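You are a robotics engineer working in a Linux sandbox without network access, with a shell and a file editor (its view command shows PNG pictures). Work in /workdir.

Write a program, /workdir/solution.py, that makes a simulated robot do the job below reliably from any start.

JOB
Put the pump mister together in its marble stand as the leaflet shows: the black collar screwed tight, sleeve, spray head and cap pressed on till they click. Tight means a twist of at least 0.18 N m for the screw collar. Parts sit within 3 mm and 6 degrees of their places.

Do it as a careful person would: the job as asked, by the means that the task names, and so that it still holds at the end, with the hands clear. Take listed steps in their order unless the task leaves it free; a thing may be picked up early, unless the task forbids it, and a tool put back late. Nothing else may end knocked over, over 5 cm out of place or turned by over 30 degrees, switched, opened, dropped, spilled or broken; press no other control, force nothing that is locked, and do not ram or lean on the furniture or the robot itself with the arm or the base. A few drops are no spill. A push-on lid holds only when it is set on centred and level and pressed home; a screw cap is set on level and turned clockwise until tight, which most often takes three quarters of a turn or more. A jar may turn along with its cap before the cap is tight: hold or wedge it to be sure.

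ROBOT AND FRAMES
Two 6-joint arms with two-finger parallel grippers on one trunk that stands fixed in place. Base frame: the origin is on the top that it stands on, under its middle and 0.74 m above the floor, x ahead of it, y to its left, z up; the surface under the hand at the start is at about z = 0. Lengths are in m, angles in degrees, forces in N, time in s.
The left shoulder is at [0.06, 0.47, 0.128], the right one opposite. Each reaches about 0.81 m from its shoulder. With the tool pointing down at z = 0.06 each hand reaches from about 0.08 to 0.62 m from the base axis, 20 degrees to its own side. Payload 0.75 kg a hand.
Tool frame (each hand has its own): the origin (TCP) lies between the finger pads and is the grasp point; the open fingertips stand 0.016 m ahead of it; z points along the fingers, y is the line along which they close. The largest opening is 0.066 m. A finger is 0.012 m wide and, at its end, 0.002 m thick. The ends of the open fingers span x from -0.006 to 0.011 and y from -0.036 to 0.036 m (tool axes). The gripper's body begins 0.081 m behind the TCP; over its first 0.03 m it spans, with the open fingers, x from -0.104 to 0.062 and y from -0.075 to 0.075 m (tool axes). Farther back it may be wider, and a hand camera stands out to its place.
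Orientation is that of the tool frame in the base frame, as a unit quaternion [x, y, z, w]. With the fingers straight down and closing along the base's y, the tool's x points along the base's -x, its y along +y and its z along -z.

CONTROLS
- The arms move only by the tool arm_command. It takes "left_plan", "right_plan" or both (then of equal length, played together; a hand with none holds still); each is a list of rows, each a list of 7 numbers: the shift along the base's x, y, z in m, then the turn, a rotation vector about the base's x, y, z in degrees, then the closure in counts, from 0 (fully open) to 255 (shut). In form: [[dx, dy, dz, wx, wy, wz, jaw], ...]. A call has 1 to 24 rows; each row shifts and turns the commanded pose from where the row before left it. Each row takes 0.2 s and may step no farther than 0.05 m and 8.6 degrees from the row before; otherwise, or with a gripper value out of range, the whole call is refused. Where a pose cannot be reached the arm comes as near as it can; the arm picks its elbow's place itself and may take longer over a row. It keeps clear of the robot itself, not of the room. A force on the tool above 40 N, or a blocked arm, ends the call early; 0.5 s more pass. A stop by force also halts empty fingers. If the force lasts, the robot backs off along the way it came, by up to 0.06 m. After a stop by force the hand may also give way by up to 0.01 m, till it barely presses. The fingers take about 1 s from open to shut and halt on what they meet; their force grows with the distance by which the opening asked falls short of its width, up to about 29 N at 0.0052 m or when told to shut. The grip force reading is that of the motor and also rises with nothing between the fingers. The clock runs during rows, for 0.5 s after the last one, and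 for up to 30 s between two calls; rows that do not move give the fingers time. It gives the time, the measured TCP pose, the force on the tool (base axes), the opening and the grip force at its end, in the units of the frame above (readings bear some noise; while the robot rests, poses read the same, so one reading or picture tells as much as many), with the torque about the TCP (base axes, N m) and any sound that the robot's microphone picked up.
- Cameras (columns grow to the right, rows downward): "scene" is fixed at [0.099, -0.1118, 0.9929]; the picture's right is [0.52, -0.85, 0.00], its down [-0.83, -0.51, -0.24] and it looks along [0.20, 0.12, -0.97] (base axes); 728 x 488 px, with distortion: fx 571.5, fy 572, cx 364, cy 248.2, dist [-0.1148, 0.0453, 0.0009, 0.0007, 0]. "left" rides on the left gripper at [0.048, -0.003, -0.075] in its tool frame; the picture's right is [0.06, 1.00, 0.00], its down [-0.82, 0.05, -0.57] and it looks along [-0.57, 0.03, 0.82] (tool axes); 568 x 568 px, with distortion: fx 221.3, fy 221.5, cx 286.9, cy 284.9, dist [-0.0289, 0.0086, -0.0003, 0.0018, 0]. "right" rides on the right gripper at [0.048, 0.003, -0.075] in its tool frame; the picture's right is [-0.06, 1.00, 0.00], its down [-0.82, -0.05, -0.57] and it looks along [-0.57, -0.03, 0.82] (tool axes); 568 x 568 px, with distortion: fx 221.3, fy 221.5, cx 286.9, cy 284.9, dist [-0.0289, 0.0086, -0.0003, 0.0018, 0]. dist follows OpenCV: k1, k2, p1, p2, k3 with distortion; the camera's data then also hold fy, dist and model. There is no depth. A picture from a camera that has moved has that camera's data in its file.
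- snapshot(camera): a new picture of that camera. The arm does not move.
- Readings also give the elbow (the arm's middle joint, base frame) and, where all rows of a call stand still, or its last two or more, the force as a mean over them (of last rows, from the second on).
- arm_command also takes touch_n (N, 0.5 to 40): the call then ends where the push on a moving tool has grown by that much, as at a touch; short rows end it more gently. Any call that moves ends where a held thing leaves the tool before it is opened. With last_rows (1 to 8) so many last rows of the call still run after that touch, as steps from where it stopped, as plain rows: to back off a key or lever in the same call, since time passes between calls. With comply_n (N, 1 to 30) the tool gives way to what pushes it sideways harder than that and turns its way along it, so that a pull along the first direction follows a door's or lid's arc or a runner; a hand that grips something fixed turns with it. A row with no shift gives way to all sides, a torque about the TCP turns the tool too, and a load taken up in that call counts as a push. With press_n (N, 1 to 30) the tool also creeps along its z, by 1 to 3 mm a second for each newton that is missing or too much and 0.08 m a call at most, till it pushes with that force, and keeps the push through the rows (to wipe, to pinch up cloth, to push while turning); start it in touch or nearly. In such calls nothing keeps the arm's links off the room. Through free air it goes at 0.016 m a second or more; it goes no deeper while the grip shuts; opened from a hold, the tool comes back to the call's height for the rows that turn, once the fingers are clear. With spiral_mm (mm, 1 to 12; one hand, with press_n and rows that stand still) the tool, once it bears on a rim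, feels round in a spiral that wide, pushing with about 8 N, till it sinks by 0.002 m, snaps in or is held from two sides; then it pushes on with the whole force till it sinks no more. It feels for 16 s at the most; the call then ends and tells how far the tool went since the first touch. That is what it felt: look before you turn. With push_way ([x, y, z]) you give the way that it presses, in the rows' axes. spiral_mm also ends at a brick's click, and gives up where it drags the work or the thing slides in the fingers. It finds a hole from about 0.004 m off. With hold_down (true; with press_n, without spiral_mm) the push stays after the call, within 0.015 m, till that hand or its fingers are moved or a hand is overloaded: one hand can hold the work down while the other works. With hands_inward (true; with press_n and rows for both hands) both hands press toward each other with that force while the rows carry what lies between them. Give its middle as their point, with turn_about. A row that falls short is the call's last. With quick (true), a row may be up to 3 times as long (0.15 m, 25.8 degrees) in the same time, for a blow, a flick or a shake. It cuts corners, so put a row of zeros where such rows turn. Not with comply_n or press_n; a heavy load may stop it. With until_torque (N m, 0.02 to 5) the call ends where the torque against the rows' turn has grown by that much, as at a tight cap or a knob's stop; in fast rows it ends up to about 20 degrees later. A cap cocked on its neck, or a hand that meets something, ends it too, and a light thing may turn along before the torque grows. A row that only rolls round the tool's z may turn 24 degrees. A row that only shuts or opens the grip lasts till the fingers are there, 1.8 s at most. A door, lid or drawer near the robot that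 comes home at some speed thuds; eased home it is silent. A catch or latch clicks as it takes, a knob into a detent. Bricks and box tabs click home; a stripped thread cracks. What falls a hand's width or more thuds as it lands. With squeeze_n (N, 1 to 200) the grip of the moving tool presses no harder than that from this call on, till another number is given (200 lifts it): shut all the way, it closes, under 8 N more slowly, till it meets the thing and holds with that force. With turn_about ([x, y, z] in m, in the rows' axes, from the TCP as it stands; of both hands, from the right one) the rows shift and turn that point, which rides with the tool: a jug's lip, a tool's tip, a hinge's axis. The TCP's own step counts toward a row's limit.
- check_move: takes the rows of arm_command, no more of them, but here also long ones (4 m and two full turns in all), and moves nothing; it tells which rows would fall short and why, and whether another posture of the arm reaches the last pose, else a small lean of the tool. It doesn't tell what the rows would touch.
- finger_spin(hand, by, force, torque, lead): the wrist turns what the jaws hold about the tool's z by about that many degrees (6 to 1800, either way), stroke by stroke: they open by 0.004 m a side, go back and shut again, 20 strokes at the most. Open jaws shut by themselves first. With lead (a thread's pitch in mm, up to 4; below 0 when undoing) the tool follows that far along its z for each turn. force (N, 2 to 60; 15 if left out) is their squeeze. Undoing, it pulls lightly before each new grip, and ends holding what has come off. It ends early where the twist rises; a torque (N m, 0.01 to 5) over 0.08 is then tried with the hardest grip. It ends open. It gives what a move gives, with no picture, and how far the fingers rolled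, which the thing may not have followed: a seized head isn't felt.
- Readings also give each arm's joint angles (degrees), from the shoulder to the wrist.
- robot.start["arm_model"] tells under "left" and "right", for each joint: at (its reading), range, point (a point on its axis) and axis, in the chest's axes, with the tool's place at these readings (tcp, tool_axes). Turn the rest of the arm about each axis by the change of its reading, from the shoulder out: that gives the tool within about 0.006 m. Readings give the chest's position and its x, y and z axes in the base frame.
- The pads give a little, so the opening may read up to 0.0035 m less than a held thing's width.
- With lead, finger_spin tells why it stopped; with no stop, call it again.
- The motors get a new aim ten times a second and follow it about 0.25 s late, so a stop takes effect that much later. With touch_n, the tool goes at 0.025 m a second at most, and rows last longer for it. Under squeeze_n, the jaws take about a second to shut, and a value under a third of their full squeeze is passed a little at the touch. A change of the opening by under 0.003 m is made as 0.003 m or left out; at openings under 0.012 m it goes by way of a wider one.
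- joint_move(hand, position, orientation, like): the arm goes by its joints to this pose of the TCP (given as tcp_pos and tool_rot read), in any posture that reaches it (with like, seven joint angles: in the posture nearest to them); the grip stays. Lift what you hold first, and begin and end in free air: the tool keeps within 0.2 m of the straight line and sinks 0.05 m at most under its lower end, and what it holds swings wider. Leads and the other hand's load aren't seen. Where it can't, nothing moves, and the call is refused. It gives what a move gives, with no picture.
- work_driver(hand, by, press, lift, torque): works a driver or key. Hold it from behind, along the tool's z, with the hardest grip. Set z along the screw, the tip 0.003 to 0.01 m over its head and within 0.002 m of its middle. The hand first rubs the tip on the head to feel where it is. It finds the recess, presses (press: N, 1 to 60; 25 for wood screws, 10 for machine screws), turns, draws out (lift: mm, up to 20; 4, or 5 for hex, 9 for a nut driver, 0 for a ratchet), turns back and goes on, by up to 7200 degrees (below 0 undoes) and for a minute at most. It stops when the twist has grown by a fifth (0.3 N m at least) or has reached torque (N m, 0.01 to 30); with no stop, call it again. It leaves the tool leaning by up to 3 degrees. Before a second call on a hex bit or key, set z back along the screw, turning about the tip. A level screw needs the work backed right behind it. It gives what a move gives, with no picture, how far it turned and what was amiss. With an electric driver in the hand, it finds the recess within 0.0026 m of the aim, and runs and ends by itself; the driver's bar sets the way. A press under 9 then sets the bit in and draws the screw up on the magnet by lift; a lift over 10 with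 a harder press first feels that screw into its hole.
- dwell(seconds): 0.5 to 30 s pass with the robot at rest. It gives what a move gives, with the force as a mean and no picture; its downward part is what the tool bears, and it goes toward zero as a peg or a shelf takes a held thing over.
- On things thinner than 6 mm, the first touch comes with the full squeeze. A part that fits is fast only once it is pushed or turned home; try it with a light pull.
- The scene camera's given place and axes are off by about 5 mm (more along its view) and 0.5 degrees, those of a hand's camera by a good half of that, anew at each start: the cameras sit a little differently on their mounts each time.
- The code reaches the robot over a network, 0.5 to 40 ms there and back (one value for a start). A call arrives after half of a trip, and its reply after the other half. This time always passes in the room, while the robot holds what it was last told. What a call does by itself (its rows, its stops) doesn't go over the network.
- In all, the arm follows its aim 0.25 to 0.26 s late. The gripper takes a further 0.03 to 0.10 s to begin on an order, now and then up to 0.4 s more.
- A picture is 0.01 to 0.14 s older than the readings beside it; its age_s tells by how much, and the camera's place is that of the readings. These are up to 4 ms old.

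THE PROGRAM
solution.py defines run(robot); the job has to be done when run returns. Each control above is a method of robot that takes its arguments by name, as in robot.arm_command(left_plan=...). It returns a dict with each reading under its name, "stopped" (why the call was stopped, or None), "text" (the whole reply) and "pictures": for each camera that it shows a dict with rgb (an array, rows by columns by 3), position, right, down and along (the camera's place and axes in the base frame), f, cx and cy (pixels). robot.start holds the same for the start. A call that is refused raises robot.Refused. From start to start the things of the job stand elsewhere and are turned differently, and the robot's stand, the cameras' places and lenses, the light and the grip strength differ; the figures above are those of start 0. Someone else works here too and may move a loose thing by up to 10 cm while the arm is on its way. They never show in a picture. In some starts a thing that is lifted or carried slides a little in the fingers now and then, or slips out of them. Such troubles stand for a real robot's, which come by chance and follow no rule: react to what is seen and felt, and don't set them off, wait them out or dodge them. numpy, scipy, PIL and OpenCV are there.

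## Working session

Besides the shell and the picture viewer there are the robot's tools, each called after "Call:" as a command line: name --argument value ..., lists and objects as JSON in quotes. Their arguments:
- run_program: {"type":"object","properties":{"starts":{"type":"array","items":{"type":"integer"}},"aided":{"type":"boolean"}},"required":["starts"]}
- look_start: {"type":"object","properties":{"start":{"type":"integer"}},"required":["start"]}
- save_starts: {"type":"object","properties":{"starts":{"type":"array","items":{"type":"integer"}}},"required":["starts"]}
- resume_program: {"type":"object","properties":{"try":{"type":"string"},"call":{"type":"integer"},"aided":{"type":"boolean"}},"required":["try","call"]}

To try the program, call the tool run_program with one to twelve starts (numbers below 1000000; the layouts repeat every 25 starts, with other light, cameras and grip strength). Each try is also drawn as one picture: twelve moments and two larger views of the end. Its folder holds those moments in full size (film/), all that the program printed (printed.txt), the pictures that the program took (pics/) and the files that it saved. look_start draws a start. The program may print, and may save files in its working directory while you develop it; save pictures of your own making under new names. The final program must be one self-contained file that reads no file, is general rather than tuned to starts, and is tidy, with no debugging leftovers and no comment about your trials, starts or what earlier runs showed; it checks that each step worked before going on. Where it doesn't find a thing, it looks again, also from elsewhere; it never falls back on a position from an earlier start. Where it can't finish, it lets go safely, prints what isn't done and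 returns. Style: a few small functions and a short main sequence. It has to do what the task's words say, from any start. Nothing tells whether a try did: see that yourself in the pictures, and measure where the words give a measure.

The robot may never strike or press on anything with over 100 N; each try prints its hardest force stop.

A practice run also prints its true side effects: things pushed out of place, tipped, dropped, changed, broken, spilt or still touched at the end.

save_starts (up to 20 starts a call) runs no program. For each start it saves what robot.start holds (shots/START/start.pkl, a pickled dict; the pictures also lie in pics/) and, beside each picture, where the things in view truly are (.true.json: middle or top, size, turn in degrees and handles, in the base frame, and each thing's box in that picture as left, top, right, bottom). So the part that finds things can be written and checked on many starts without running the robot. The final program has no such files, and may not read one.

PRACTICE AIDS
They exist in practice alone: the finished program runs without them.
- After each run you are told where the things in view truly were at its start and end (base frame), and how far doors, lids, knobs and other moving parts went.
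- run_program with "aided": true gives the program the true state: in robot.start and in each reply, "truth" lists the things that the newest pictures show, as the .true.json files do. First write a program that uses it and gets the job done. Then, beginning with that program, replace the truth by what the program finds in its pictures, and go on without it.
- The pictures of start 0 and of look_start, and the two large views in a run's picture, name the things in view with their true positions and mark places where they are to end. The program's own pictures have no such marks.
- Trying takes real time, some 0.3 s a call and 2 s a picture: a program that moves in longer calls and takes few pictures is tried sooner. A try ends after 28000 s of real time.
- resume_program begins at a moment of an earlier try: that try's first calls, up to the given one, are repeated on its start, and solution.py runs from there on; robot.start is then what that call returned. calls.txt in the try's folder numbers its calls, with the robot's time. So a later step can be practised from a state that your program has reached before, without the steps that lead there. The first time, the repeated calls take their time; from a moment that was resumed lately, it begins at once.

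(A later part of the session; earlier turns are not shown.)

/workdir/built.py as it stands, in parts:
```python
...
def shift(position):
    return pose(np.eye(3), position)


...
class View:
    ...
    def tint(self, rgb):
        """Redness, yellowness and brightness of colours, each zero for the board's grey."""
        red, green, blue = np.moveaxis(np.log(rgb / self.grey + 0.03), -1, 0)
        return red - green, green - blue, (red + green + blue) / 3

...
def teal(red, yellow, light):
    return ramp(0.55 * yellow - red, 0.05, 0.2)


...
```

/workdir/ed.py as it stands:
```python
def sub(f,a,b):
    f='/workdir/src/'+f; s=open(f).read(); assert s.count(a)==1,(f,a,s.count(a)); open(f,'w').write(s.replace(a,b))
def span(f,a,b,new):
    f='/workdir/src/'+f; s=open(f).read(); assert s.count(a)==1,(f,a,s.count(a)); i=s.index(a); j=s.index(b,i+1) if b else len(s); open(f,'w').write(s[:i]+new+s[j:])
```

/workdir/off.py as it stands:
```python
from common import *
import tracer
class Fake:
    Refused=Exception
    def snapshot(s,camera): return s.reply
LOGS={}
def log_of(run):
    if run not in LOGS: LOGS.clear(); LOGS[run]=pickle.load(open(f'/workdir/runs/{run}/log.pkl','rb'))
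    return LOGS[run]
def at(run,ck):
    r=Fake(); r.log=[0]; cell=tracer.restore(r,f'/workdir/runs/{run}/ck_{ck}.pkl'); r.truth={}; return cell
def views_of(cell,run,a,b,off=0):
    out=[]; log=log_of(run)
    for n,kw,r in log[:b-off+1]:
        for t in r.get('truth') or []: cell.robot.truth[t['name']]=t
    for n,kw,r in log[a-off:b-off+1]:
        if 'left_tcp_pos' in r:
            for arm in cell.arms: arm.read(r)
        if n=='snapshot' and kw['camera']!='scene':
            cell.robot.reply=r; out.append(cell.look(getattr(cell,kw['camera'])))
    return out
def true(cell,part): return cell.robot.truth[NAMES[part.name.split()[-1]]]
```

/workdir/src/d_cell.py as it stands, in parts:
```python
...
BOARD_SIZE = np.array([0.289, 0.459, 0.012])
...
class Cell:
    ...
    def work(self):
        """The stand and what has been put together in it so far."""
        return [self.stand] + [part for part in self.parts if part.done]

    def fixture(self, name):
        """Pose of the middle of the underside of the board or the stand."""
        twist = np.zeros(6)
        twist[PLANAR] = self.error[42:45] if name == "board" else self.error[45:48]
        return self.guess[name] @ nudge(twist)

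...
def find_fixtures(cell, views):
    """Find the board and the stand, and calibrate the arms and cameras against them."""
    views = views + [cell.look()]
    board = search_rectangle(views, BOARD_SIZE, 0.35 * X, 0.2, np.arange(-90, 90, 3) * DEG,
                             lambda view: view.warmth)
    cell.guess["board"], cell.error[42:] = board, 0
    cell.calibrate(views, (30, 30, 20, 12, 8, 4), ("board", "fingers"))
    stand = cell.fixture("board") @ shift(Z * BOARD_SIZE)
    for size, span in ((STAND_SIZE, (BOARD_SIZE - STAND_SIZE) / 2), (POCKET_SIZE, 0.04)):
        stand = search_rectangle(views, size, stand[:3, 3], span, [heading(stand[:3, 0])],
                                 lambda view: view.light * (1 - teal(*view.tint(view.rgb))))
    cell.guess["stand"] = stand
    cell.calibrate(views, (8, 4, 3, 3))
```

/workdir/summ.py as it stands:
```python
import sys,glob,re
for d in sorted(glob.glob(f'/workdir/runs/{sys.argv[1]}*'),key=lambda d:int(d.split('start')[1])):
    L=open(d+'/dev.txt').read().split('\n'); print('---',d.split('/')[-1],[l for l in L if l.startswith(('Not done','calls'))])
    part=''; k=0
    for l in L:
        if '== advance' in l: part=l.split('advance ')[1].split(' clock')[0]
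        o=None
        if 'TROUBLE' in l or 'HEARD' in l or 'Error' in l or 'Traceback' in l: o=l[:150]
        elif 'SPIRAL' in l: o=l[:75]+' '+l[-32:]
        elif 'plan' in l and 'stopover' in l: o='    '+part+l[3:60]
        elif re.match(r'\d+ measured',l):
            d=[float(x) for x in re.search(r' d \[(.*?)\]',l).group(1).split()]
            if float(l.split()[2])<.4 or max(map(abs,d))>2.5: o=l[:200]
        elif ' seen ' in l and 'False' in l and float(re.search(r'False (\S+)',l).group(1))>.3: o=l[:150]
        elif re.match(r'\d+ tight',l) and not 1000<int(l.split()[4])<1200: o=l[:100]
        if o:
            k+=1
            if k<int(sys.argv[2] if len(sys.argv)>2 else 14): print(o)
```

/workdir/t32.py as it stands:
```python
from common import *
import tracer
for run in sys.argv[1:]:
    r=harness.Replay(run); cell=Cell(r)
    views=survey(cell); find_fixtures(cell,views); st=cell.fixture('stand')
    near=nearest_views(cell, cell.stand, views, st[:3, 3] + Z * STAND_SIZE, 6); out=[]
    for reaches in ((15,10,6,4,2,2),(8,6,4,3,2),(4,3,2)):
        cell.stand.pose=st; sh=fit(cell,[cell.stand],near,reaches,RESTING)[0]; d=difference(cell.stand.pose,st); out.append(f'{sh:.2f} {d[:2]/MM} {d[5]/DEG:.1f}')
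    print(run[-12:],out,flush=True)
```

View /workdir/tmp.png

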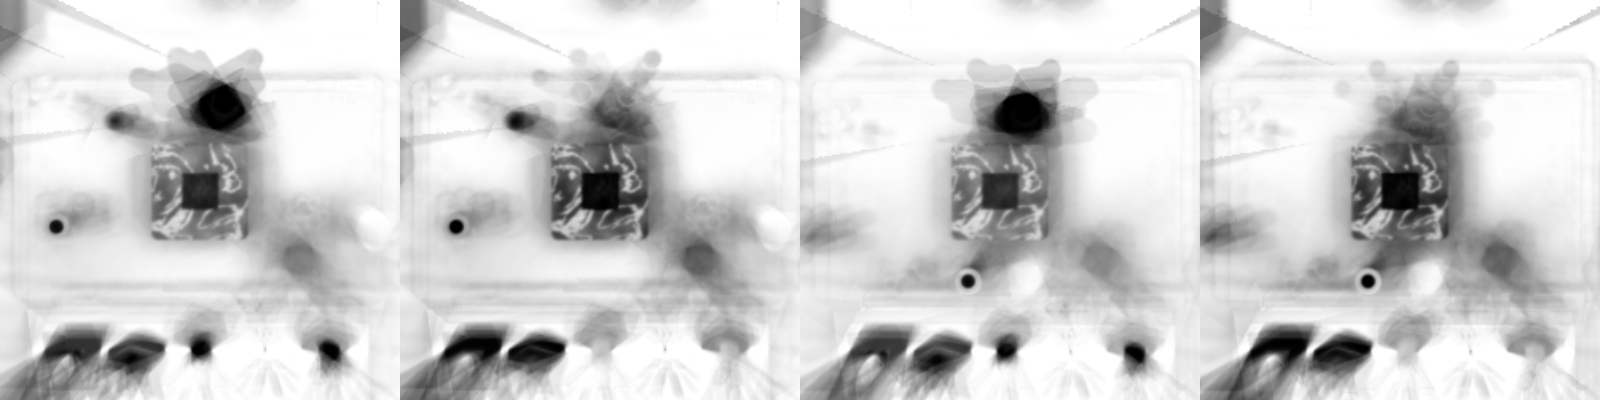

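```bash
cd /workdir && python3 - <<'E'
from ed import *
sub('d_cell.py','''    stand = cell.fixture("board") @ shift(Z * BOARD_SIZE)
''','''    stand, filled = cell.fixture("board") @ shift(Z * BOARD_SIZE), len(cell.work()) > 1
''')
sub('d_cell.py','(1 - teal(*view.tint(view.rgb)))','(1 - filled * teal(*view.tint(view.rgb)))')
E
python3 -c "import tracer"; ls -d runs/031_start{13,22} runs/030_start{1,2,3,4}* | xargs -n 5 -P 2 python3 t32.py
```

```text
s/030_start1 ['0.72 [-0.18  0.04] -0.2', '0.72 [-0.22  0.04] -0.2', '0.72 [-0.17  0.04] -0.3']
s/030_start4 ['0.61 [-0.27 -0.41] -0.4', '0.62 [-0.27 -0.41] -0.4', '0.61 [-0.24 -0.39] -0.4']
/030_start10 ['0.66 [-0.32  0.04] -0.2', '0.66 [-0.31  0.04] -0.2', '0.66 [-0.32  0.04] -0.2']
/031_start13 ['0.71 [-0.12 -0.1 ] 0.0', '0.71 [-0.13 -0.09] 0.0', '0.71 [-0.13 -0.09] 0.0']
/030_start11 ['0.69 [-0.32  0.11] -0.1', '0.69 [-0.32  0.11] -0.1', '0.69 [-0.32  0.11] -0.1']
/031_start22 ['0.70 [-0.24 -0.15] -0.2', '0.70 [-0.24 -0.15] -0.2', '0.70 [-0.24 -0.15] -0.2']
/030_start12 ['0.67 [-0.23  0.09] -0.1', '0.67 [-0.22  0.09] -0.1', '0.67 [-0.23  0.09] -0.1']
s/030_start2 ['0.66 [-0.4  -0.07] -0.1', '0.66 [-0.4  -0.07] -0.1', '0.66 [-0.4  -0.07] -0.1']
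ls: cannot access 'runs/030_start3*': No such file or directory
```

Call:
run_program --starts '[8,19,9,11,16,3,23,40,41,42,43,44]' --aided true

```text
start 8: the program ran to its end; ended at 832 s after 491 calls; force stops 0; side effects: none; picture: runs/033_start8/film.png
truly, at the start (base frame, m): square mister bottle middle [0.303, 0.25, 0.022], turned 98.0 degrees; neck bush middle [0.48, -0.071, 0.02], turned -171.0 degrees; spray pump middle [0.425, 0.065, 0.07], turned 90.0 degrees; screw collar middle [0.248, -0.245, 0.027], turned 16.0 degrees; gold sleeve middle [0.434, -0.023, 0.03], turned 85.0 degrees; spray head middle [0.305, 0.059, 0.02], turned -24.0 degrees; tall mister cap middle [0.38, -0.235, 0.041], turned -96.0 degrees; marble mister stand middle [0.34, -0.06, 0.03], turned -90.0 degrees; mister work board middle [0.35, -0.06, 0.049], turned -90.0 degrees; mister leaflet middle [0.615, -0.073, 0.133], turned -90.0 degrees
truly, at the end (base frame, m): square mister bottle middle [0.34, -0.06, 0.069], turned -180.0 degrees; neck bush middle [0.34, -0.061, 0.111], turned -149.0 degrees; spray pump middle [0.34, -0.06, 0.091], turned 112.0 degrees; gold sleeve middle [0.34, -0.06, 0.115], turned -147.0 degrees; spray head middle [0.34, -0.06, 0.142], turned -30.0 degrees; tall mister cap middle [0.34, -0.06, 0.13], turned -75.0 degrees; black sock tray middle [0.285, -0.525, 0.018], turned -90.0 degrees; marble mister stand middle [0.341, -0.06, 0.03], turned -90.0 degrees; mister work board middle [0.35, -0.06, 0.049], turned -90.0 degrees

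start 19: the program ran to its end; ended at 537 s after 340 calls; force stops 0; side effects: none; picture: runs/033_start19/film.png
truly, at the start (base frame, m): square mister bottle middle [0.337, 0.208, 0.048], turned -41.0 degrees; neck bush middle [0.465, 0.061, 0.02], turned -117.0 degrees; spray pump middle [0.425, 0.065, 0.07], turned 90.0 degrees; screw collar middle [0.366, -0.349, 0.015], turned -15.0 degrees; gold sleeve middle [0.349, -0.191, 0.03], turned -8.0 degrees; spray head middle [0.197, -0.248, 0.008], turned -142.0 degrees; tall mister cap middle [0.36, 0.055, 0.041], turned -162.0 degrees; marble mister stand middle [0.34, -0.06, 0.03], turned -90.0 degrees; mister work board middle [0.35, -0.06, 0.049], turned -90.0 degrees; mister leaflet middle [0.609, -0.045, 0.133], turned -90.0 degrees
truly, at the end (base frame, m): square mister bottle middle [0.34, -0.06, 0.069], turned 180.0 degrees; neck bush middle [0.34, -0.061, 0.111], turned -52.0 degrees; spray pump middle [0.34, -0.06, 0.091], turned 76.0 degrees; gold sleeve middle [0.34, -0.06, 0.115], turned 14.0 degrees; spray head middle [0.34, -0.06, 0.142], turned -81.0 degrees; tall mister cap middle [0.34, -0.06, 0.13], turned -165.0 degrees; black sock tray middle [0.285, -0.525, 0.018], turned -90.0 degrees; marble mister stand middle [0.34, -0.06, 0.03], turned -90.0 degrees; mister work board middle [0.35, -0.06, 0.049], turned -90.0 degrees

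start 9: the program ran to its end; ended at 806 s after 502 calls; force stops 0; side effects: none; picture: runs/033_start9/film.png
truly, at the start (base frame, m): square mister bottle middle [0.22, 0.093, 0.056], turned 86.0 degrees; neck bush middle [0.482, 0.037, 0.02], turned -141.0 degrees; spray pump middle [0.425, 0.065, 0.07], turned 90.0 degrees; screw collar middle [0.168, -0.081, 0.015], turned 80.0 degrees; gold sleeve middle [0.385, -0.183, 0.03], turned 134.0 degrees; spray head middle [0.236, -0.195, 0.02], turned -118.0 degrees; tall mister cap middle [0.46, -0.138, 0.041], turned 152.0 degrees; marble mister stand middle [0.34, -0.06, 0.03], turned -90.0 degrees; mister work board middle [0.35, -0.06, 0.049], turned -90.0 degrees; mister leaflet middle [0.614, -0.051, 0.133], turned -90.0 degrees; black sock tray middle [0.285, -0.525, 0.018], turned -90.0 degrees
truly, at the end (base frame, m): square mister bottle middle [0.34, -0.06, 0.069], turned 90.0 degrees; neck bush middle [0.34, -0.06, 0.111], turned -176.0 degrees; spray pump middle [0.34, -0.06, 0.091], turned 68.0 degrees; screw collar middle [0.34, -0.06, 0.114], turned -9.0 degrees; gold sleeve middle [0.34, -0.06, 0.115], turned 155.0 degrees; spray head middle [0.34, -0.06, 0.142], turned -115.0 degrees; tall mister cap middle [0.34, -0.06, 0.13], turned 168.0 degrees; black sock tray middle [0.285, -0.525, 0.018], turned -90.0 degrees; marble mister stand middle [0.34, -0.06, 0.03], turned -90.0 degrees; mister work board middle [0.35, -0.06, 0.049], turned -90.0 degrees

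start 11: the program ran to its end; ended at 831 s after 502 calls; force stops 0; side effects: none; picture: runs/033_start11/film.png
truly, at the start (base frame, m): square mister bottle middle [0.234, 0.156, 0.056], turned 123.0 degrees; neck bush middle [0.479, -0.155, 0.02], turned -178.0 degrees; spray pump middle [0.425, 0.065, 0.07], turned 90.0 degrees; screw collar middle [0.329, -0.334, 0.014], turned 178.0 degrees; gold sleeve middle [0.455, -0.08, 0.03], turned 34.0 degrees; spray head middle [0.164, -0.057, 0.008], turned 155.0 degrees; tall mister cap middle [0.39, -0.202, 0.041], turned -11.0 degrees; marble mister stand middle [0.34, -0.06, 0.03], turned -90.0 degrees; mister work board middle [0.35, -0.06, 0.049], turned -90.0 degrees; mister leaflet middle [0.608, -0.069, 0.133], turned -90.0 degrees
truly, at the end (base frame, m): square mister bottle middle [0.34, -0.061, 0.069], turned 90.0 degrees; spray pump middle [0.341, -0.062, 0.091], turned 74.0 degrees; screw collar middle [0.34, -0.061, 0.114], turned -155.0 degrees; gold sleeve middle [0.34, -0.061, 0.115], turned 42.0 degrees; spray head middle [0.341, -0.062, 0.142], turned 77.0 degrees; tall mister cap middle [0.34, -0.061, 0.13], turned 5.0 degrees; black sock tray middle [0.285, -0.525, 0.018], turned -90.0 degrees; marble mister stand middle [0.341, -0.061, 0.03], turned -90.0 degrees; mister work board middle [0.35, -0.06, 0.049], turned -90.0 degrees

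start 16: the program ran to its end; ended at 576 s after 353 calls; force stops 0; side effects: none; picture: runs/033_start16/film.png
truly, at the start (base frame, m): square mister bottle middle [0.297, 0.199, 0.044], turned -99.0 degrees; neck bush middle [0.37, 0.049, 0.02], turned -42.0 degrees; spray pump middle [0.425, 0.065, 0.07], turned 90.0 degrees; screw collar middle [0.232, -0.25, 0.027], turned 17.0 degrees; gold sleeve middle [0.393, -0.232, 0.03], turned 33.0 degrees; spray head middle [0.239, -0.348, 0.007], turned -173.0 degrees; tall mister cap middle [0.326, -0.163, 0.041], turned -18.0 degrees; marble mister stand middle [0.34, -0.06, 0.03], turned -90.0 degrees; mister work board middle [0.35, -0.06, 0.049], turned -90.0 degrees; mister leaflet middle [0.613, -0.09, 0.133], turned -90.0 degrees; black sock tray middle [0.285, -0.525, 0.018], turned -90.0 degrees
truly, at the end (base frame, m): square mister bottle middle [0.34, -0.06, 0.069], turned -180.0 degrees; neck bush middle [0.339, -0.06, 0.111], turned -30.0 degrees; spray pump middle [0.339, -0.061, 0.091], turned 76.0 degrees; screw collar middle [0.34, -0.06, 0.114], turned 9.0 degrees; gold sleeve middle [0.34, -0.06, 0.115], turned 50.0 degrees; spray head middle [0.339, -0.061, 0.142], turned 175.0 degrees; tall mister cap middle [0.34, -0.06, 0.13], turned -7.0 degrees; black sock tray middle [0.285, -0.525, 0.018], turned -90.0 degrees; marble mister stand middle [0.34, -0.06, 0.03], turned -90.0 degrees; mister work board middle [0.35, -0.06, 0.049], turned -90.0 degrees

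start 3: the program ran to its end; ended at 634 s after 383 calls; force stops 0; side effects: none; picture: runs/033_start3/film.png
truly, at the start (base frame, m): square mister bottle middle [0.15, 0.066, 0.022], turned 24.0 degrees; neck bush middle [0.466, 0.049, 0.02], turned -65.0 degrees; spray pump middle [0.425, 0.065, 0.07], turned 90.0 degrees; screw collar middle [0.165, -0.227, 0.015], turned -85.0 degrees; gold sleeve middle [0.359, -0.162, 0.03], turned -6.0 degrees; spray head middle [0.269, -0.218, 0.02], turned -54.0 degrees; tall mister cap middle [0.445, -0.18, 0.041], turned -155.0 degrees; marble mister stand middle [0.34, -0.06, 0.03], turned -90.0 degrees; mister work board middle [0.35, -0.06, 0.049], turned -90.0 degrees; mister leaflet middle [0.61, -0.06, 0.133], turned -90.0 degrees; black sock tray middle [0.285, -0.525, 0.018], turned -90.0 degrees
truly, at the end (base frame, m): square mister bottle middle [0.34, -0.06, 0.069], turned -90.0 degrees; neck bush middle [0.34, -0.06, 0.111], turned -120.0 degrees; spray pump middle [0.34, -0.06, 0.091], turned 75.0 degrees; screw collar middle [0.34, -0.06, 0.114], turned -84.0 degrees; gold sleeve middle [0.34, -0.06, 0.115], turned 7.0 degrees; spray head middle [0.34, -0.06, 0.142], turned -49.0 degrees; tall mister cap middle [0.34, -0.06, 0.13], turned -135.0 degrees; black sock tray middle [0.285, -0.525, 0.018], turned -90.0 degrees; marble mister stand middle [0.34, -0.06, 0.03], turned -90.0 degrees; mister work board middle [0.35, -0.06, 0.049], turned -90.0 degrees

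start 23: the program ran to its end; ended at 731 s after 447 calls; force stops 0; side effects: none; picture: runs/033_start23/film.png
truly, at the start (base frame, m): square mister bottle middle [0.198, 0.219, 0.022], turned -154.0 degrees; neck bush middle [0.387, 0.15, 0.02], turned -150.0 degrees; spray pump middle [0.425, 0.065, 0.07], turned 90.0 degrees; screw collar middle [0.328, -0.333, 0.015], turned 9.0 degrees; gold sleeve middle [0.468, -0.269, 0.03], turned -78.0 degrees; spray head middle [0.414, -0.342, 0.008], turned 30.0 degrees; tall mister cap middle [0.481, 0.055, 0.041], turned 90.0 degrees; marble mister stand middle [0.34, -0.06, 0.03], turned -90.0 degrees; mister work board middle [0.35, -0.06, 0.049], turned -90.0 degrees; mister leaflet middle [0.615, -0.073, 0.133], turned -90.0 degrees; black sock tray middle [0.285, -0.525, 0.018], turned -90.0 degrees
truly, at the end (base frame, m): square mister bottle middle [0.341, -0.061, 0.069], turned 0.0 degrees; gold sleeve middle [0.341, -0.061, 0.115], turned -46.0 degrees; tall mister cap middle [0.341, -0.061, 0.13], turned 58.0 degrees; black sock tray middle [0.285, -0.525, 0.018], turned -90.0 degrees; marble mister stand middle [0.34, -0.061, 0.03], turned -90.0 degrees; mister work board middle [0.35, -0.06, 0.049], turned -90.0 degrees

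start 40: the program ran to its end; ended at 592 s after 380 calls; force stops 0; side effects: none; picture: runs/033_start40/film.png
truly, at the start (base frame, m): square mister bottle middle [0.277, 0.157, 0.056], turned -157.0 degrees; neck bush middle [0.464, 0.117, 0.02], turned -84.0 degrees; spray pump middle [0.425, 0.065, 0.07], turned 90.0 degrees; screw collar middle [0.244, -0.211, 0.027], turned -17.0 degrees; gold sleeve middle [0.464, -0.064, 0.03], turned 7.0 degrees; spray head middle [0.21, -0.122, 0.02], turned -65.0 degrees; tall mister cap middle [0.317, -0.165, 0.041], turned -6.0 degrees; marble mister stand middle [0.34, -0.06, 0.03], turned -90.0 degrees; mister work board middle [0.35, -0.06, 0.049], turned -90.0 degrees; mister leaflet middle [0.61, -0.06, 0.133], turned -90.0 degrees; black sock tray middle [0.285, -0.525, 0.018], turned -90.0 degrees
truly, at the end (base frame, m): square mister bottle middle [0.34, -0.06, 0.069], turned 180.0 degrees; gold sleeve middle [0.34, -0.06, 0.115], turned 21.0 degrees; spray head middle [0.34, -0.06, 0.142], turned -74.0 degrees; tall mister cap middle [0.34, -0.06, 0.13], turned 8.0 degrees; black sock tray middle [0.285, -0.525, 0.018], turned -90.0 degrees; marble mister stand middle [0.34, -0.06, 0.03], turned -90.0 degrees; mister work board middle [0.35, -0.06, 0.049], turned -90.0 degrees

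start 41: the program ran to its end; ended at 580 s after 357 calls; force stops 0; side effects: none; picture: runs/033_start41/film.png
truly, at the start (base frame, m): square mister bottle middle [0.297, 0.199, 0.044], turned -99.0 degrees; neck bush middle [0.37, 0.049, 0.02], turned -42.0 degrees; spray pump middle [0.425, 0.065, 0.07], turned 90.0 degrees; screw collar middle [0.232, -0.25, 0.027], turned 17.0 degrees; gold sleeve middle [0.393, -0.232, 0.03], turned 33.0 degrees; spray head middle [0.239, -0.348, 0.007], turned -173.0 degrees; tall mister cap middle [0.326, -0.163, 0.041], turned -18.0 degrees; marble mister stand middle [0.34, -0.06, 0.03], turned -90.0 degrees; mister work board middle [0.35, -0.06, 0.049], turned -90.0 degrees; mister leaflet middle [0.613, -0.09, 0.133], turned -90.0 degrees; black sock tray middle [0.285, -0.525, 0.018], turned -90.0 degrees
truly, at the end (base frame, m): square mister bottle middle [0.34, -0.06, 0.069], turned -180.0 degrees; neck bush middle [0.34, -0.061, 0.111], turned -30.0 degrees; spray pump middle [0.34, -0.06, 0.091], turned 75.0 degrees; screw collar middle [0.34, -0.06, 0.114], turned 8.0 degrees; gold sleeve middle [0.34, -0.06, 0.115], turned 47.0 degrees; spray head middle [0.34, -0.06, 0.142], turned 169.0 degrees; tall mister cap middle [0.34, -0.06, 0.13], turned -2.0 degrees; black sock tray middle [0.285, -0.525, 0.018], turned -90.0 degrees; marble mister stand middle [0.34, -0.059, 0.03], turned -90.0 degrees; mister work board middle [0.35, -0.06, 0.049], turned -90.0 degrees

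start 42: the program ran to its end; ended at 652 s after 420 calls; force stops 0; side effects: none; picture: runs/033_start42/film.png
truly, at the start (base frame, m): square mister bottle middle [0.328, 0.195, 0.044], turned -175.0 degrees; neck bush middle [0.392, 0.159, 0.02], turned 21.0 degrees; spray pump middle [0.425, 0.065, 0.07], turned 90.0 degrees; screw collar middle [0.234, -0.092, 0.027], turned -90.0 degrees; gold sleeve middle [0.342, -0.218, 0.03], turned -104.0 degrees; spray head middle [0.278, -0.35, 0.008], turned -77.0 degrees; tall mister cap middle [0.459, -0.273, 0.041], turned -179.0 degrees; marble mister stand middle [0.34, -0.06, 0.03], turned -90.0 degrees; mister work board middle [0.35, -0.06, 0.049], turned -90.0 degrees; mister leaflet middle [0.611, -0.061, 0.133], turned -90.0 degrees; black sock tray middle [0.285, -0.525, 0.018], turned -90.0 degrees
truly, at the end (base frame, m): square mister bottle middle [0.34, -0.06, 0.069], turned -90.0 degrees; neck bush middle [0.34, -0.06, 0.111], turned 0.0 degrees; spray pump middle [0.34, -0.06, 0.091], turned 82.0 degrees; screw collar middle [0.34, -0.06, 0.114], turned -115.0 degrees; gold sleeve middle [0.34, -0.06, 0.115], turned -75.0 degrees; spray head middle [0.34, -0.06, 0.142], turned -51.0 degrees; tall mister cap middle [0.34, -0.06, 0.13], turned -151.0 degrees; black sock tray middle [0.285, -0.525, 0.018], turned -90.0 degrees; marble mister stand middle [0.34, -0.06, 0.03], turned -90.0 degrees; mister work board middle [0.35, -0.06, 0.049], turned -90.0 degrees

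start 43: the program ran to its end; ended at 524 s after 323 calls; force stops 0; side effects: none; picture: runs/033_start43/film.png
truly, at the start (base frame, m): square mister bottle middle [0.243, 0.059, 0.056], turned -118.0 degrees; neck bush middle [0.373, 0.124, 0.02], turned 111.0 degrees; spray pump middle [0.425, 0.065, 0.07], turned 90.0 degrees; screw collar middle [0.261, -0.26, 0.027], turned 168.0 degrees; gold sleeve middle [0.36, 0.039, 0.03], turned -106.0 degrees; spray head middle [0.225, -0.078, 0.02], turned 124.0 degrees; tall mister cap middle [0.43, -0.158, 0.041], turned 81.0 degrees; marble mister stand middle [0.34, -0.06, 0.03], turned -90.0 degrees; mister work board middle [0.35, -0.06, 0.049], turned -90.0 degrees; mister leaflet middle [0.61, -0.06, 0.133], turned -90.0 degrees; black sock tray middle [0.285, -0.525, 0.018], turned -90.0 degrees
truly, at the end (base frame, m): square mister bottle middle [0.34, -0.06, 0.069], turned -90.0 degrees; spray pump middle [0.34, -0.06, 0.091], turned 79.0 degrees; screw collar middle [0.34, -0.06, 0.114], turned 174.0 degrees; gold sleeve middle [0.34, -0.06, 0.115], turned -137.0 degrees; spray head middle [0.34, -0.06, 0.142], turned 115.0 degrees; tall mister cap middle [0.34, -0.06, 0.13], turned 98.0 degrees; black sock tray middle [0.285, -0.525, 0.018], turned -90.0 degrees; marble mister stand middle [0.34, -0.06, 0.03], turned -90.0 degrees; mister work board middle [0.35, -0.06, 0.049], turned -90.0 degrees

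start 44: the program ran to its end; ended at 659 s after 416 calls; force stops 0; side effects: none; picture: runs/033_start44/film.png
truly, at the start (base frame, m): square mister bottle middle [0.337, 0.208, 0.048], turned -41.0 degrees; neck bush middle [0.465, 0.061, 0.02], turned -117.0 degrees; spray pump middle [0.425, 0.065, 0.07], turned 90.0 degrees; screw collar middle [0.366, -0.349, 0.015], turned -15.0 degrees; gold sleeve middle [0.349, -0.191, 0.03], turned -8.0 degrees; spray head middle [0.197, -0.248, 0.008], turned -142.0 degrees; tall mister cap middle [0.36, 0.055, 0.041], turned -162.0 degrees; marble mister stand middle [0.34, -0.06, 0.03], turned -90.0 degrees; mister work board middle [0.35, -0.06, 0.049], turned -90.0 degrees; mister leaflet middle [0.609, -0.045, 0.133], turned -90.0 degrees
truly, at the end (base frame, m): square mister bottle middle [0.34, -0.06, 0.069], turned 180.0 degrees; neck bush middle [0.341, -0.06, 0.111], turned -60.0 degrees; spray pump middle [0.341, -0.06, 0.091], turned 76.0 degrees; gold sleeve middle [0.34, -0.06, 0.115], turned 6.0 degrees; spray head middle [0.341, -0.06, 0.142], turned -84.0 degrees; tall mister cap middle [0.34, -0.06, 0.13], turned -162.0 degrees; black sock tray middle [0.285, -0.525, 0.018], turned -90.0 degrees; marble mister stand middle [0.34, -0.06, 0.03], turned -90.0 degrees; mister work board middle [0.35, -0.06, 0.049], turned -90.0 degrees
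```

```bash
cd /workdir; cp -r src old/src_033; python3 summ.py 033 20
```

```text
--- 033_start3 ['Not done: nothing', 'calls 384 real 796']
    bottle plan right pitch -90 stopover [261.54  65.23  33.9 ] up 
91 SPIRAL 3 bottle off [ 1.15 -2.86  1.23] lean [-3.02  3.22] F 0.7 gap 42. omm [[-0.0032, 0.0005, -0.0198]]
137 measured 0.54 anchor 0.71 [0.54 0.53 0.53] [ 1.45 -0.58  0.13] d [-3.07  6.62  0.41] [ 4.32  1.88 -0.11] pump off [-1.03  7.13 87.33] lean [ 1.98 -4.64] F 5.2 gap 4.8 | T [343, -60, 178] foot 126 
    collar plan right pitch 53 stopover [ 374.64 -261.67   12.  ] u
--- 033_start8 ['Not done: nothing', 'calls 492 real 1035']
55 measured 0.67 anchor 0.66 [0.67] [1.38 0.13 0.46] d [-2.89 -0.29  0.27] [ 0.35  1.36 -0.18] bottle off [-4.4   1.19 29.65] lean [ 1.23 -0.91] F -0.4 gap 43.0 | T [337, -60, 94] foot 50 tilt 1
119 measured 0.53 anchor 0.74 [0.53 0.46 0.53] [0.35 0.77 0.17] d [-4.37  8.17  1.04] [4.86 2.89 0.19] pump off [-2.95  7.64 89.12] lean [ 3.09 -5.51] F 4.4 gap 4.5 | T [342, -61, 180] foot 127 tilt 1
127 SPIRAL 3 pump off [ 1.13 -8.27 55.55] lean [-0.96  2.2 ] F 3.0 gap 4.5  mm [[-0.0004, -0.0042, -0.0242]]
133 SPIRAL 3 pump off [ -1.27 -14.95   6.87] lean [-0.28  0.9 ] F 0.7 gap 4 mm [[-0.0022, -0.0038, -0.0488]]
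140 SPIRAL 3 pump off [  0.55 -18.25   4.01] lean [-0.54  0.88] F 10.7 gap  one [[0.0006, -0.0003, -0.0027]]
153 measured 0.36 anchor 0.52 [0.36 0.2  0.21] [ 0.74 -0.29  0.16] d [ 2.71 -5.5   1.22] [-2.64 -1.17  0.21] pump off [ 1.44 -4.06 89.26] lean [-1.16  2.48] F -3.1 gap 4.7 | T [345, -69, 182] foot 128
165 SPIRAL 5 pump off [  1.04 -12.91   2.8 ] lean [-0.79  1.91] F 0.9 gap 4 omm [[-0.0005, -0.007, -0.0526]]
171 SPIRAL 5 pump off [  3.83 -19.86   1.17] lean [-0.96  1.61] F 14.4 gap  one [[0.0013, -0.0025, -0.0018]]
179 TROUBLE the pump does not sit in the hand as it should | last fit 0.08 choose 0.45
274 measured 0.64 anchor 0.68 [0.53 0.64] [-0.35  0.9   0.04] d [-2.56  3.17 -5.78] [ 1.28  1.79 -0.05] pump off [-2.2   3.33 82.51] lean [ 1.83 -1.91] F -0.6 gap 4.5 | T [340, -59, 180] foot 128 tilt
--- 033_start9 ['Not done: nothing', 'calls 503 real 1001']
55 measured 0.65 anchor 0.62 [0.3  0.4  0.65] [-0.73 -0.39  0.12] d [ -0.87   0.13 -17.64] [ 0.29 -0.51  0.18] bottle off [-0.33 -0.1  14.33] lean [-0.53 -0.33] F 0.8 gap 42.8 | T [339, -61, 83] foot 
    collar plan right pitch 90 stopover [ 359.12 -255.82   26.3 ] u
161 measured 0.55 anchor 0.56 [0.46 0.15 0.55] [ 0.52 -0.8   0.3 ] d [-0.17 -0.41  2.97] [-0.01  1.12  0.12] collar off [  21.   -198.76  -55.55] lean [57.28  0.38] F 4.1 gap 27.2 | T [375, -260, 44] 
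    collar plan right pitch 60 stopover [ 374.12 -255.82   12.  ] u
202 TROUBLE the collar is the other way up | last fit 0.79 choose 0.81
    collar plan right pitch -127 stopover [ 359.12 -255.82   26.3 ]
    collar plan right pitch 60 stopover [ 374.12 -255.82   12.  ] u
--- 033_start11 ['Not done: nothing', 'calls 503 real 994']
    collar plan right pitch 53 stopover [232.8    1.88  12.  ] up 1
    spray head plan left pitch -135 stopover [227.18  -3.75  19.2 ] up 
    spray head plan left pitch 53 stopover [232.8    1.88  12.  ] up 1
315 TROUBLE the fingers met something on their way to the spray head | last fit 0.65 choose 0.72
    spray head plan right pitch 90 stopover [238.43  -3.75  19.2 ] up 0
    spray head plan right pitch 53 stopover [232.8    1.88  12.  ] up 1
--- 033_start16 ['Not done: nothing', 'calls 354 real 722']
    spray head plan right pitch 60 stopover [ 378.89 -260.18   12.  ] u
--- 033_start19 ['Not done: nothing', 'calls 341 real 656']
--- 033_start23 ['Not done: nothing', 'calls 448 real 918']
    bottle plan left pitch -90 stopover [260.42  65.35  33.9 ] up 0
55 measured 0.69 anchor 0.00 [0.69] None d [ 0.07  1.85 -2.67] [-1.91  1.98  0.13] bottle off [-77.84 129.2   49.37] lean [-40.28 -40.65] F 1.6 gap 42.9 | T [230, 35, 77] foot 53 tilt 88
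91 SPIRAL 3 bottle off [ 0.44 -3.92 -2.94] lean [-0.51  5.81] F 1.8 gap 42. omm [[-0.0022, 0.0015, -0.0227]]
    collar plan right pitch 53 stopover [ 311.8  -182.18   12.  ] u
319 seen sleeve False 0.76 anchor 0.49 [ 1.35 -0.41  2.61] | T [341, -60, 115] foot 97 tilt 0
319 TROUBLE the sleeve is not seen on its seat | last fit 0.76 choose 0.76
--- 033_start40 ['Not done: nothing', 'calls 381 real 714']
283 TROUBLE the cap is no longer where it was | last fit 0.01 choose 0.78
--- 033_start41 ['Not done: nothing', 'calls 358 real 716']
    spray head plan right pitch 60 stopover [ 378.07 -263.21   12.  ] u
--- 033_start42 ['Not done: nothing', 'calls 421 real 796']
54 measured 0.30 anchor 0.60 [0.26 0.3  0.15] [ 0.23 -0.62  0.09] d [0. 0. 0.] [0. 0. 0.] bottle off [-0.81 -1.09 47.53] lean [-0.26  1.23] F 12.6 gap 43.2 | T [340, -60, 89] foot 43 tilt 7
54 TROUBLE the bottle does not sit in the hand as it should | last fit 0.13 choose 0.15
--- 033_start43 ['Not done: nothing', 'calls 324 real 711']
50 measured 0.75 anchor 0.60 [0.65 0.75] [ 0.11 -0.18 -0.04] d [ 1.03  0.02 -4.52] [-0.96  0.03  0.13] bottle off [ 1.2  -1.01 25.16] lean [0.35 1.58] F 2.5 gap 42.8 | T [341, -61, 94] foot 50 tilt 1
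--- 033_start44 ['Not done: nothing', 'calls 417 real 840']
69 SPIRAL 3 bottle off [ 0.47 -2.67  1.69] lean [-3.11  3.05] F 0.3 gap 43. omm [[-0.0026, 0.0008, -0.0201]]
77 TROUBLE the neck bush is not to be seen | last fit 0.62 choose 0.62
```

```bash
cd /workdir && sed -n '/== advance pump/,/== advance collar/p' runs/033_start8/dev.txt | cut -c1-260; echo; sed -n '9,/== advance neck/p' runs/033_start42/dev.txt | cut -c1-260
```

```text
104 == advance pump clock 181.1
    plan left pitch 30 goal
115 grasp share 0.86 moved [ 0.24 -0.25  0.02] hold err [ 0.24  0.   -0.38] gap 4.5 grip 32.4
119 measured 0.53 anchor 0.74 [0.53 0.46 0.53] [0.35 0.77 0.17] d [-4.37  8.17  1.04] [4.86 2.89 0.19] pump off [-2.95  7.64 89.12] lean [ 3.09 -5.51] F 4.4 gap 4.5 | T [342, -61, 180] foot 127 tilt 1
126 lowered pump off [ 0.19 -1.41 79.42] lean [-0.37  0.88] F 8.2 gap 4.5 steps 7 free max 5.6
127 SPIRAL 3 pump off [ 1.13 -8.27 55.55] lean [-0.96  2.2 ] F 3.0 gap 4.5 it sank and bears again, or is held from two sides; the comm [[-0.0004, -0.0042, -0.0242]]
132 lowered pump off [  1.58 -10.68  55.68] lean [-0.63  0.91] F 9.9 gap 4.5 steps 5 free max 0.9
133 SPIRAL 3 pump off [ -1.27 -14.95   6.87] lean [-0.28  0.9 ] F 0.7 gap 4.7 it sank and bears again, or is held from two sides; the comm [[-0.0022, -0.0038, -0.0488]]
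139 lowered pump off [ -0.37 -17.86   7.01] lean [-0.32  1.02] F 12.4 gap 4.7 steps 6 free max 4.7
140 SPIRAL 3 pump off [  0.55 -18.25   4.01] lean [-0.54  0.88] F 10.7 gap 4.7 None [[0.0006, -0.0003, -0.0027]]
153 measured 0.36 anchor 0.52 [0.36 0.2  0.21] [ 0.74 -0.29  0.16] d [ 2.71 -5.5   1.22] [-2.64 -1.17  0.21] pump off [ 1.44 -4.06 89.26] lean [-1.16  2.48] F -3.1 gap 4.7 | T [345, -69, 182] foot 128 tilt 15
164 lowered pump off [ 0.11 -2.81 55.19] lean [-0.22  0.46] F 8.5 gap 4.7 steps 11 free max 3.2
165 SPIRAL 5 pump off [  1.04 -12.91   2.8 ] lean [-0.79  1.91] F 0.9 gap 4.7 it sank and bears again, or is held from two sides; the comm [[-0.0005, -0.007, -0.0526]]
170 lowered pump off [  1.57 -16.34   2.78] lean [-0.64  1.11] F 12.3 gap 4.7 steps 5 free max 1.9
171 SPIRAL 5 pump off [  3.83 -19.86   1.17] lean [-0.96  1.61] F 14.4 gap 4.7 None [[0.0013, -0.0025, -0.0018]]
179 measured 0.45 anchor 0.56 [0.26 0.17 0.45] [1.27 0.47 0.16] d [0. 0. 0.] [0. 0. 0.] pump off [-1.1  -1.37 89.13] lean [-0.2   0.02] F 2.7 gap 4.7 | T [347, -73, 184] foot 131 tilt 21
179 TROUBLE the pump does not sit in the hand as it should | last fit 0.08 choose 0.45
Looking again, because the pump does not sit in the hand as it should.
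201 set down [427.15  54.82  90.96]
250 seen pump False 0.24 anchor 0.56 [-0.19  0.33 -5.44] | T [473, -66, 18] foot -3 tilt 82
250 found, tour 2 stand [343.25 -64.17] -0.8
     pump [457. -81.  21.] 84 | T [473, -66, 18] foot -3 tilt 82
     collar [ 248. -248.   27.] 0 | T [248, -245, 27] foot 12 tilt 0
     sleeve [438. -28.  29.] 0 | T [434, -23, 30] foot 12 tilt 0
     spray head [309.  56.  20.] 0 | T [305, 59, 20] foot 12 tilt 0
     cap [ 379. -240.   40.] 0 | T [380, -235, 41] foot 12 tilt 0
250 == advance pump clock 406.4
    plan right pitch -60 goal
262 grasp share 0.70 moved [-0.02 -1.78 -0.01] hold err [-0.36  0.    0.15] gap 4.5 grip 32.9
274 measured 0.64 anchor 0.68 [0.53 0.64] [-0.35  0.9   0.04] d [-2.56  3.17 -5.78] [ 1.28  1.79 -0.05] pump off [-2.2   3.33 82.51] lean [ 1.83 -1.91] F -0.6 gap 4.5 | T [340, -59, 180] foot 128 tilt 1
303 lowered pump off [ 1.78 -0.06 -6.66] lean [-0.78 -0.23] F 9.3 gap 4.7 steps 29 free max 3.1
307 seen pump True 0.76 anchor 0.58 [-0.6   0.22 -1.33] | T [340, -60, 91] foot 39 tilt 0
307 == advance collar clock 545.9

     cap [ 455. -274.   40.] 0 | T [459, -273, 41] foot 12 tilt 0
36 == advance bottle clock 28.9
    plan left pitch 20 goal
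48 grasp share 0.66 moved [ 0.48 -1.31  0.02] hold err [-1.16  0.   -0.47] gap 43.1 grip 28.5
54 measured 0.30 anchor 0.60 [0.26 0.3  0.15] [ 0.23 -0.62  0.09] d [0. 0. 0.] [0. 0. 0.] bottle off [-0.81 -1.09 47.53] lean [-0.26  1.23] F 12.6 gap 43.2 | T [340, -60, 89] foot 43 tilt 7
54 TROUBLE the bottle does not sit in the hand as it should | last fit 0.13 choose 0.15
Looking again, because the bottle does not sit in the hand as it should.
64 set down [235.79  32.37  50.06]
113 seen bottle False 0.16 anchor 0.60 [-0.8  -0.6  -1.12] | T [237, 37, 56] foot 12 tilt 0
113 found, tour 2 stand [337.61 -60.17] -0.7
     bottle [234.  37.  50.] 0 | T [237, 37, 56] foot 12 tilt 0
     neck bush [391. 159.  22.] 0 | T [392, 159, 20] foot 12 tilt 0
     pump [423.  64.  91.] 0 | T [425, 65, 70] foot 18 tilt 0
     collar [232. -92.  27.] 0 | T [234, -92, 27] foot 12 tilt 0
     sleeve [ 339. -218.   29.] 0 | T [342, -218, 30] foot 12 tilt 0
     spray head [ 274. -351.    8.] 0 | T [278, -350, 8] foot 0 tilt 0
     cap [ 456. -275.   40.] 0 | T [459, -273, 41] foot 12 tilt 0
113 == advance bottle clock 164.2
    plan right pitch 0 goal
122 grasp share 0.80 moved [ 0.07  0.01 -0.01] hold err [-0.33  0.    0.56] gap 43.0 grip 27.8
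137 measured 0.70 anchor 0.67 [0.7] [-0.66 -0.23 -0.03] d [-0.98  0.87 -0.36] [-0.3  -0.22  0.06] bottle off [ 1.42 -0.6  31.76] lean [-0.38  0.31] F 2.0 gap 43.0 | T [341, -61, 100] foot 56 tilt 0
148 lowered bottle off [0.12 1.22 0.11] lean [-0.13 -0.33] F 16.6 gap 43.0 steps 11 free max 3.5
152 seen bottle True 0.68 anchor 0.71 [0.44 0.59 2.86] | T [341, -60, 69] foot 25 tilt 0
152 == advance neck bush clock 253.2
```

```bash
cd /workdir && sed -n '/== advance spray/,/== advance cap/p' runs/033_start11/dev.txt | cut -c1-260; echo; sed -n '/== advance sleeve/,/== advance spray/p' runs/033_start23/dev.txt | cut -c1-260
```

```text
275 == advance spray head clock 463.9
    plan left pitch -135 stopover [227.18  -3.75  19.2 ] up 0
287 grasp share 0.83 moved [-1.22 -1.83  0.01] hold err [0.44 0.   0.27] gap 13.9 grip 32.5
295 measured 0.72 anchor 0.47 [0.72] [ 0.18 -0.38  0.13] d [-0.37 -0.66  0.06] [-0.33  0.35 -0.03] spray head off [-109.54   53.99 -103.53] lean [40.29 40.73] F 2.2 gap 13.9 | T [235, -2, 32] foot 24 tilt 90
305 set down [233.24   1.63  19.2 ]
305 == advance spray head clock 471.6
    plan left pitch 53 stopover [232.8    1.88  12.  ] up 1
315 TROUBLE the fingers met something on their way to the spray head | last fit 0.65 choose 0.72
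Looking again, because the fingers met something on their way to the spray head.
367 seen spray head False 0.20 anchor 0.47 [-0.06 -0.35 -5.21] | T [236, -2, 19] foot 11 tilt 90
367 found, tour 2 stand [337.79 -59.21] -0.7
     spray head [233.  -0.  19.] 90 | T [236, -2, 19] foot 11 tilt 90
     cap [ 387. -201.   40.] 0 | T [390, -202, 41] foot 12 tilt 0
367 == advance spray head clock 598.1
    plan right pitch 90 stopover [238.43  -3.75  19.2 ] up 0
378 grasp share 0.79 moved [ 0.23  0.32 -0.  ] hold err [-0.53  0.    0.57] gap 13.6 grip 33.0
384 measured 0.77 anchor 0.47 [0.77] [ 0.18 -0.38  0.13] d [ 1.55 -0.33 -0.53] [0.19 0.19 0.  ] spray head off [ -97.74   52.17 -105.62] lean [-40.52  40.5 ] F -1.5 gap 13.6 | T [236, -4, 29] foot 19 tilt 91
392 set down [231.89   2.69  19.2 ]
392 == advance spray head clock 675.8
    plan right pitch 53 stopover [232.8    1.88  12.  ] up 1
402 grasp share 0.62 moved [ 0.92 -0.44  0.  ] hold err [-0.45 -0.    0.73] gap 13.8 grip 32.7
408 measured 0.80 anchor 0.47 [0.8] [ 0.18 -0.38  0.13] d [0.38 0.62 0.13] [-0.45 -0.82 -0.  ] spray head off [-104.77   59.92 -110.53] lean [-0.8   1.06] F 0.7 gap 13.8 | T [234, -1, 31] foot 23 tilt 1
418 set down [233.11   2.39  19.95]
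418 == advance spray head clock 719.3
    plan right pitch 0 goal
430 grasp share 0.75 moved [-1.41 -0.37  0.  ] hold err [-0.02  0.   -0.44] gap 13.6 grip 33.2
443 measured 0.70 anchor 0.63 [0.7] [-0.06 -0.24  0.14] d [ 1.1  -0.25  0.55] [-0.23  0.17  0.01] spray head off [ 0.86  0.97 18.31] lean [-0.04  0.01] F 1.4 gap 13.6 | T [341, -60, 161] foot 153 tilt 0
452 lowered spray head off [ 0.91  0.44 -0.26] lean [-0.49 -0.61] F 17.3 gap 13.6 CLICK steps 9 free max 11.0
452 pressed spray head off [ 0.91  0.44 -0.26] lean [-0.49 -0.61] F 17.3 gap 13.6 CLICK
456 seen spray head True 0.75 anchor 0.64 [ 0.36 -0.46  0.23] | T [341, -61, 142] foot 134 tilt 0
456 == advance cap clock 769.2

270 == advance sleeve clock 476.8
    plan right pitch 0 goal
281 grasp share 0.70 moved [-0.15  0.38  0.05] hold err [-0.71 -0.    1.22] gap 32.9 grip 32.9
287 measured 0.63 anchor 0.70 [0.63 0.63] [-0.1  -1.22 -0.05] d [-0.09 -1.05  0.65] [-0.14  0.08  0.  ] sleeve off [ 1.95 -1.41 56.33] lean [-0.25  0.1 ] F 3.3 gap 32.9 | T [343, -62, 170] foot 152 tilt 0
309 lowered sleeve off [0.79 1.37 1.59] lean [-0.25 -0.41] F 15.1 gap 32.9 steps 22 free max 5.6
315 pressed sleeve off [ 0.97  2.12 -3.15] lean [-0.59 -1.24] F 24.0 gap 32.5 CLICK
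319 seen sleeve False 0.76 anchor 0.49 [ 1.35 -0.41  2.61] | T [341, -60, 115] foot 97 tilt 0
319 TROUBLE the sleeve is not seen on its seat | last fit 0.76 choose 0.76
Looking again, because the sleeve is not seen on its seat.
370 seen sleeve True 0.61 anchor 0.49 [-0.14  0.12  0.18] | T [341, -60, 115] foot 97 tilt 0
370 found, tour 2 stand [337.93 -62.42] -1.1
     spray head [ 409. -345.    8.] 0 | T [414, -342, 8] foot 0 tilt 0
     cap [480.  51.  40.] 0 | T [481, 55, 41] foot 12 tilt 0
370 == advance spray head clock 582.2
```

```bash
cd /workdir && grep -E "^(119|153|179|274) measured" runs/033_start8/dev.txt | cut -c150-; ls runs/033_start8/*.png; python3 - <<'E'
import cv2,numpy as np
ims=[cv2.imread(f'/workdir/runs/033_start8/{n}') for n in ('v119_m.png','v153_m.png','v179_m.png','v274_m.png')]
cv2.imwrite('/workdir/tmp.png',np.hstack(ims))
E
cat t16.py t26.py
```

```text
] F 4.4 gap 4.5 | T [342, -61, 180] foot 127 tilt 1
  2.48] F -3.1 gap 4.7 | T [345, -69, 182] foot 128 tilt 15
 | T [347, -73, 184] foot 131 tilt 21
1] F -0.6 gap 4.5 | T [340, -59, 180] foot 128 tilt 1
runs/033_start8/film.png
runs/033_start8/v036_s.png
runs/033_start8/v055_m.png
runs/033_start8/v069_s.png
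runs/033_start8/v093_m.png
runs/033_start8/v104_s.png
runs/033_start8/v119_m.png
runs/033_start8/v153_m.png
runs/033_start8/v179_m.png
runs/033_start8/v179_t.png
runs/033_start8/v250_s.png
runs/033_start8/v274_m.png
runs/033_start8/v307_s.png
runs/033_start8/v325_m.png
runs/033_start8/v361_s.png
runs/033_start8/v381_m.png
runs/033_start8/v413_s.png
runs/033_start8/v432_m.png
runs/033_start8/v446_s.png
runs/033_start8/v463_m.png
runs/033_start8/v489_s.png
from off import *
def load(f):
    cell,side,reply=pickle.load(open(f,'rb')); cell.robot=Fake(); cell.robot.reply=reply
    cell.left.error, cell.right.error = cell.error[:18], cell.error[18:36]
    arm=getattr(cell,side); T={t['name']:t for t in reply['truth']}
    return cell,arm,cell.look(arm),T
def measure(cell,arm,view,doubt,camera,withstand=False):
    work=cell.work(); top=work[-1]; P0=top.pose
    if withstand and top is not cell.stand: work=[cell.stand]+work
    a=fit(cell,work,[view],(8,6,4,3,2),np.array(doubt),view.camera if camera else None)[0]
    part=arm.load; pad,held=arm.tool()@shift(Z*(16.5-part.bite)*MM),part.pose; res=[]
    for slides,sway in (((0,),part.sway),((0,3,6,10),5)):
        poses=[raised(pad,-slide*MM)@turn(Y,side*sway*DEG)@inv(pad)@held for slide in slides for side in (0,-1,1)]
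        res.append(choose_pose(cell,part,[view],poses,np.array([0.7,0.5,0.7,0.2,sway,0.5]),pad))
        if not WIDE: break
    return a,(top.pose-P0)[:3,3]/MM,res,held
WIDE=False
OPT={'cam':([1.5,1.5,.2,.01,.01,.01],True),'iso':([1.5,1.5,1.5,.01,.01,.01],False),'flat':([1.5,1.5,.5,.01,.01,1],False),'isoS':([1.5,1.5,1.5,.01,.01,.5],False,True),'flatS':([1.5,1.5,.5,.01,.01,.5],False,True)}
if __name__=='__main__':
  E={k:[] for k in OPT}
  for f in sorted(glob.glob('ms/*.pkl')):
    if '029_start11' in f and int(f[:-4].split('_')[-1])>400: continue
    line=''
    for k,o in OPT.items():
        cell,arm,view,T=load(f); part=arm.load; top=cell.work()[-1]
        a,s,res,held=measure(cell,arm,view,*o)
        ref=[T[n] for n in (NAMES['sleeve'] if part.name in('spray head','cap') else NAMES['bottle'] if part.name!='bottle' else NAMES['stand'],) if n in T]
        t=T.get(NAMES[part.name.split()[-1]])
        if not ref or not t: continue
        refp=cell.parts[4] if part.name in('spray head','cap') else cell.parts[0] if part.name!='bottle' else cell.stand
        c=lambda p,at: carry(at,Z*(p.shape.outline[0,0]+p.shape.height/2))
        e=((c(part,res[0][2])-c(refp,refp.pose))-(np.array(t['centre'])-ref[0]['centre']))/MM
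        E[k].append(e); line+=f' | {res[0][0]:.2f} '+' '.join(f'{x:4.1f}' for x in e)
    print(f[7:-4].ljust(12),part.name[-6:].ljust(6),f'{np.degrees(np.arccos(-arm.tool()[2,2])):3.0f}',line)
  for k in E: print(k,np.sqrt(np.mean(np.square(E[k]),0)),np.median(np.abs(E[k]),0))
from t16 import *
import tracer
for f in sorted(glob.glob('ms/*.pkl'),key=lambda f:load(f)[1].load.name):
    if '029_start11' in f and int(f[:-4].split('_')[-1])>380: continue
    cell,arm,view,T=load(f); part=arm.load; part.shape=[p.shape for p in make_parts() if p.name==part.name][0]
    fit(cell,cell.work(),[view],(8,6,4,3,2),SHIFTED); held=part.pose; P=[]; cp=S.choose_pose
    def spy(*a): r=cp(*a); P.append(r[0]); return r
    S.choose_pose=spy; t=time.time()
    try: ok=measure_hold(cell,arm,view)
    except Trouble as e: ok=str(e)
    S.choose_pose=cp; d=difference(part.pose,held)
    if len(P)>1: print(f[3:-4].ljust(18),part.name[-6:].ljust(6),np.array(P),ok,d[:3]/MM,d[3:]/DEG,'%.1fs'%(time.time()-t))
```

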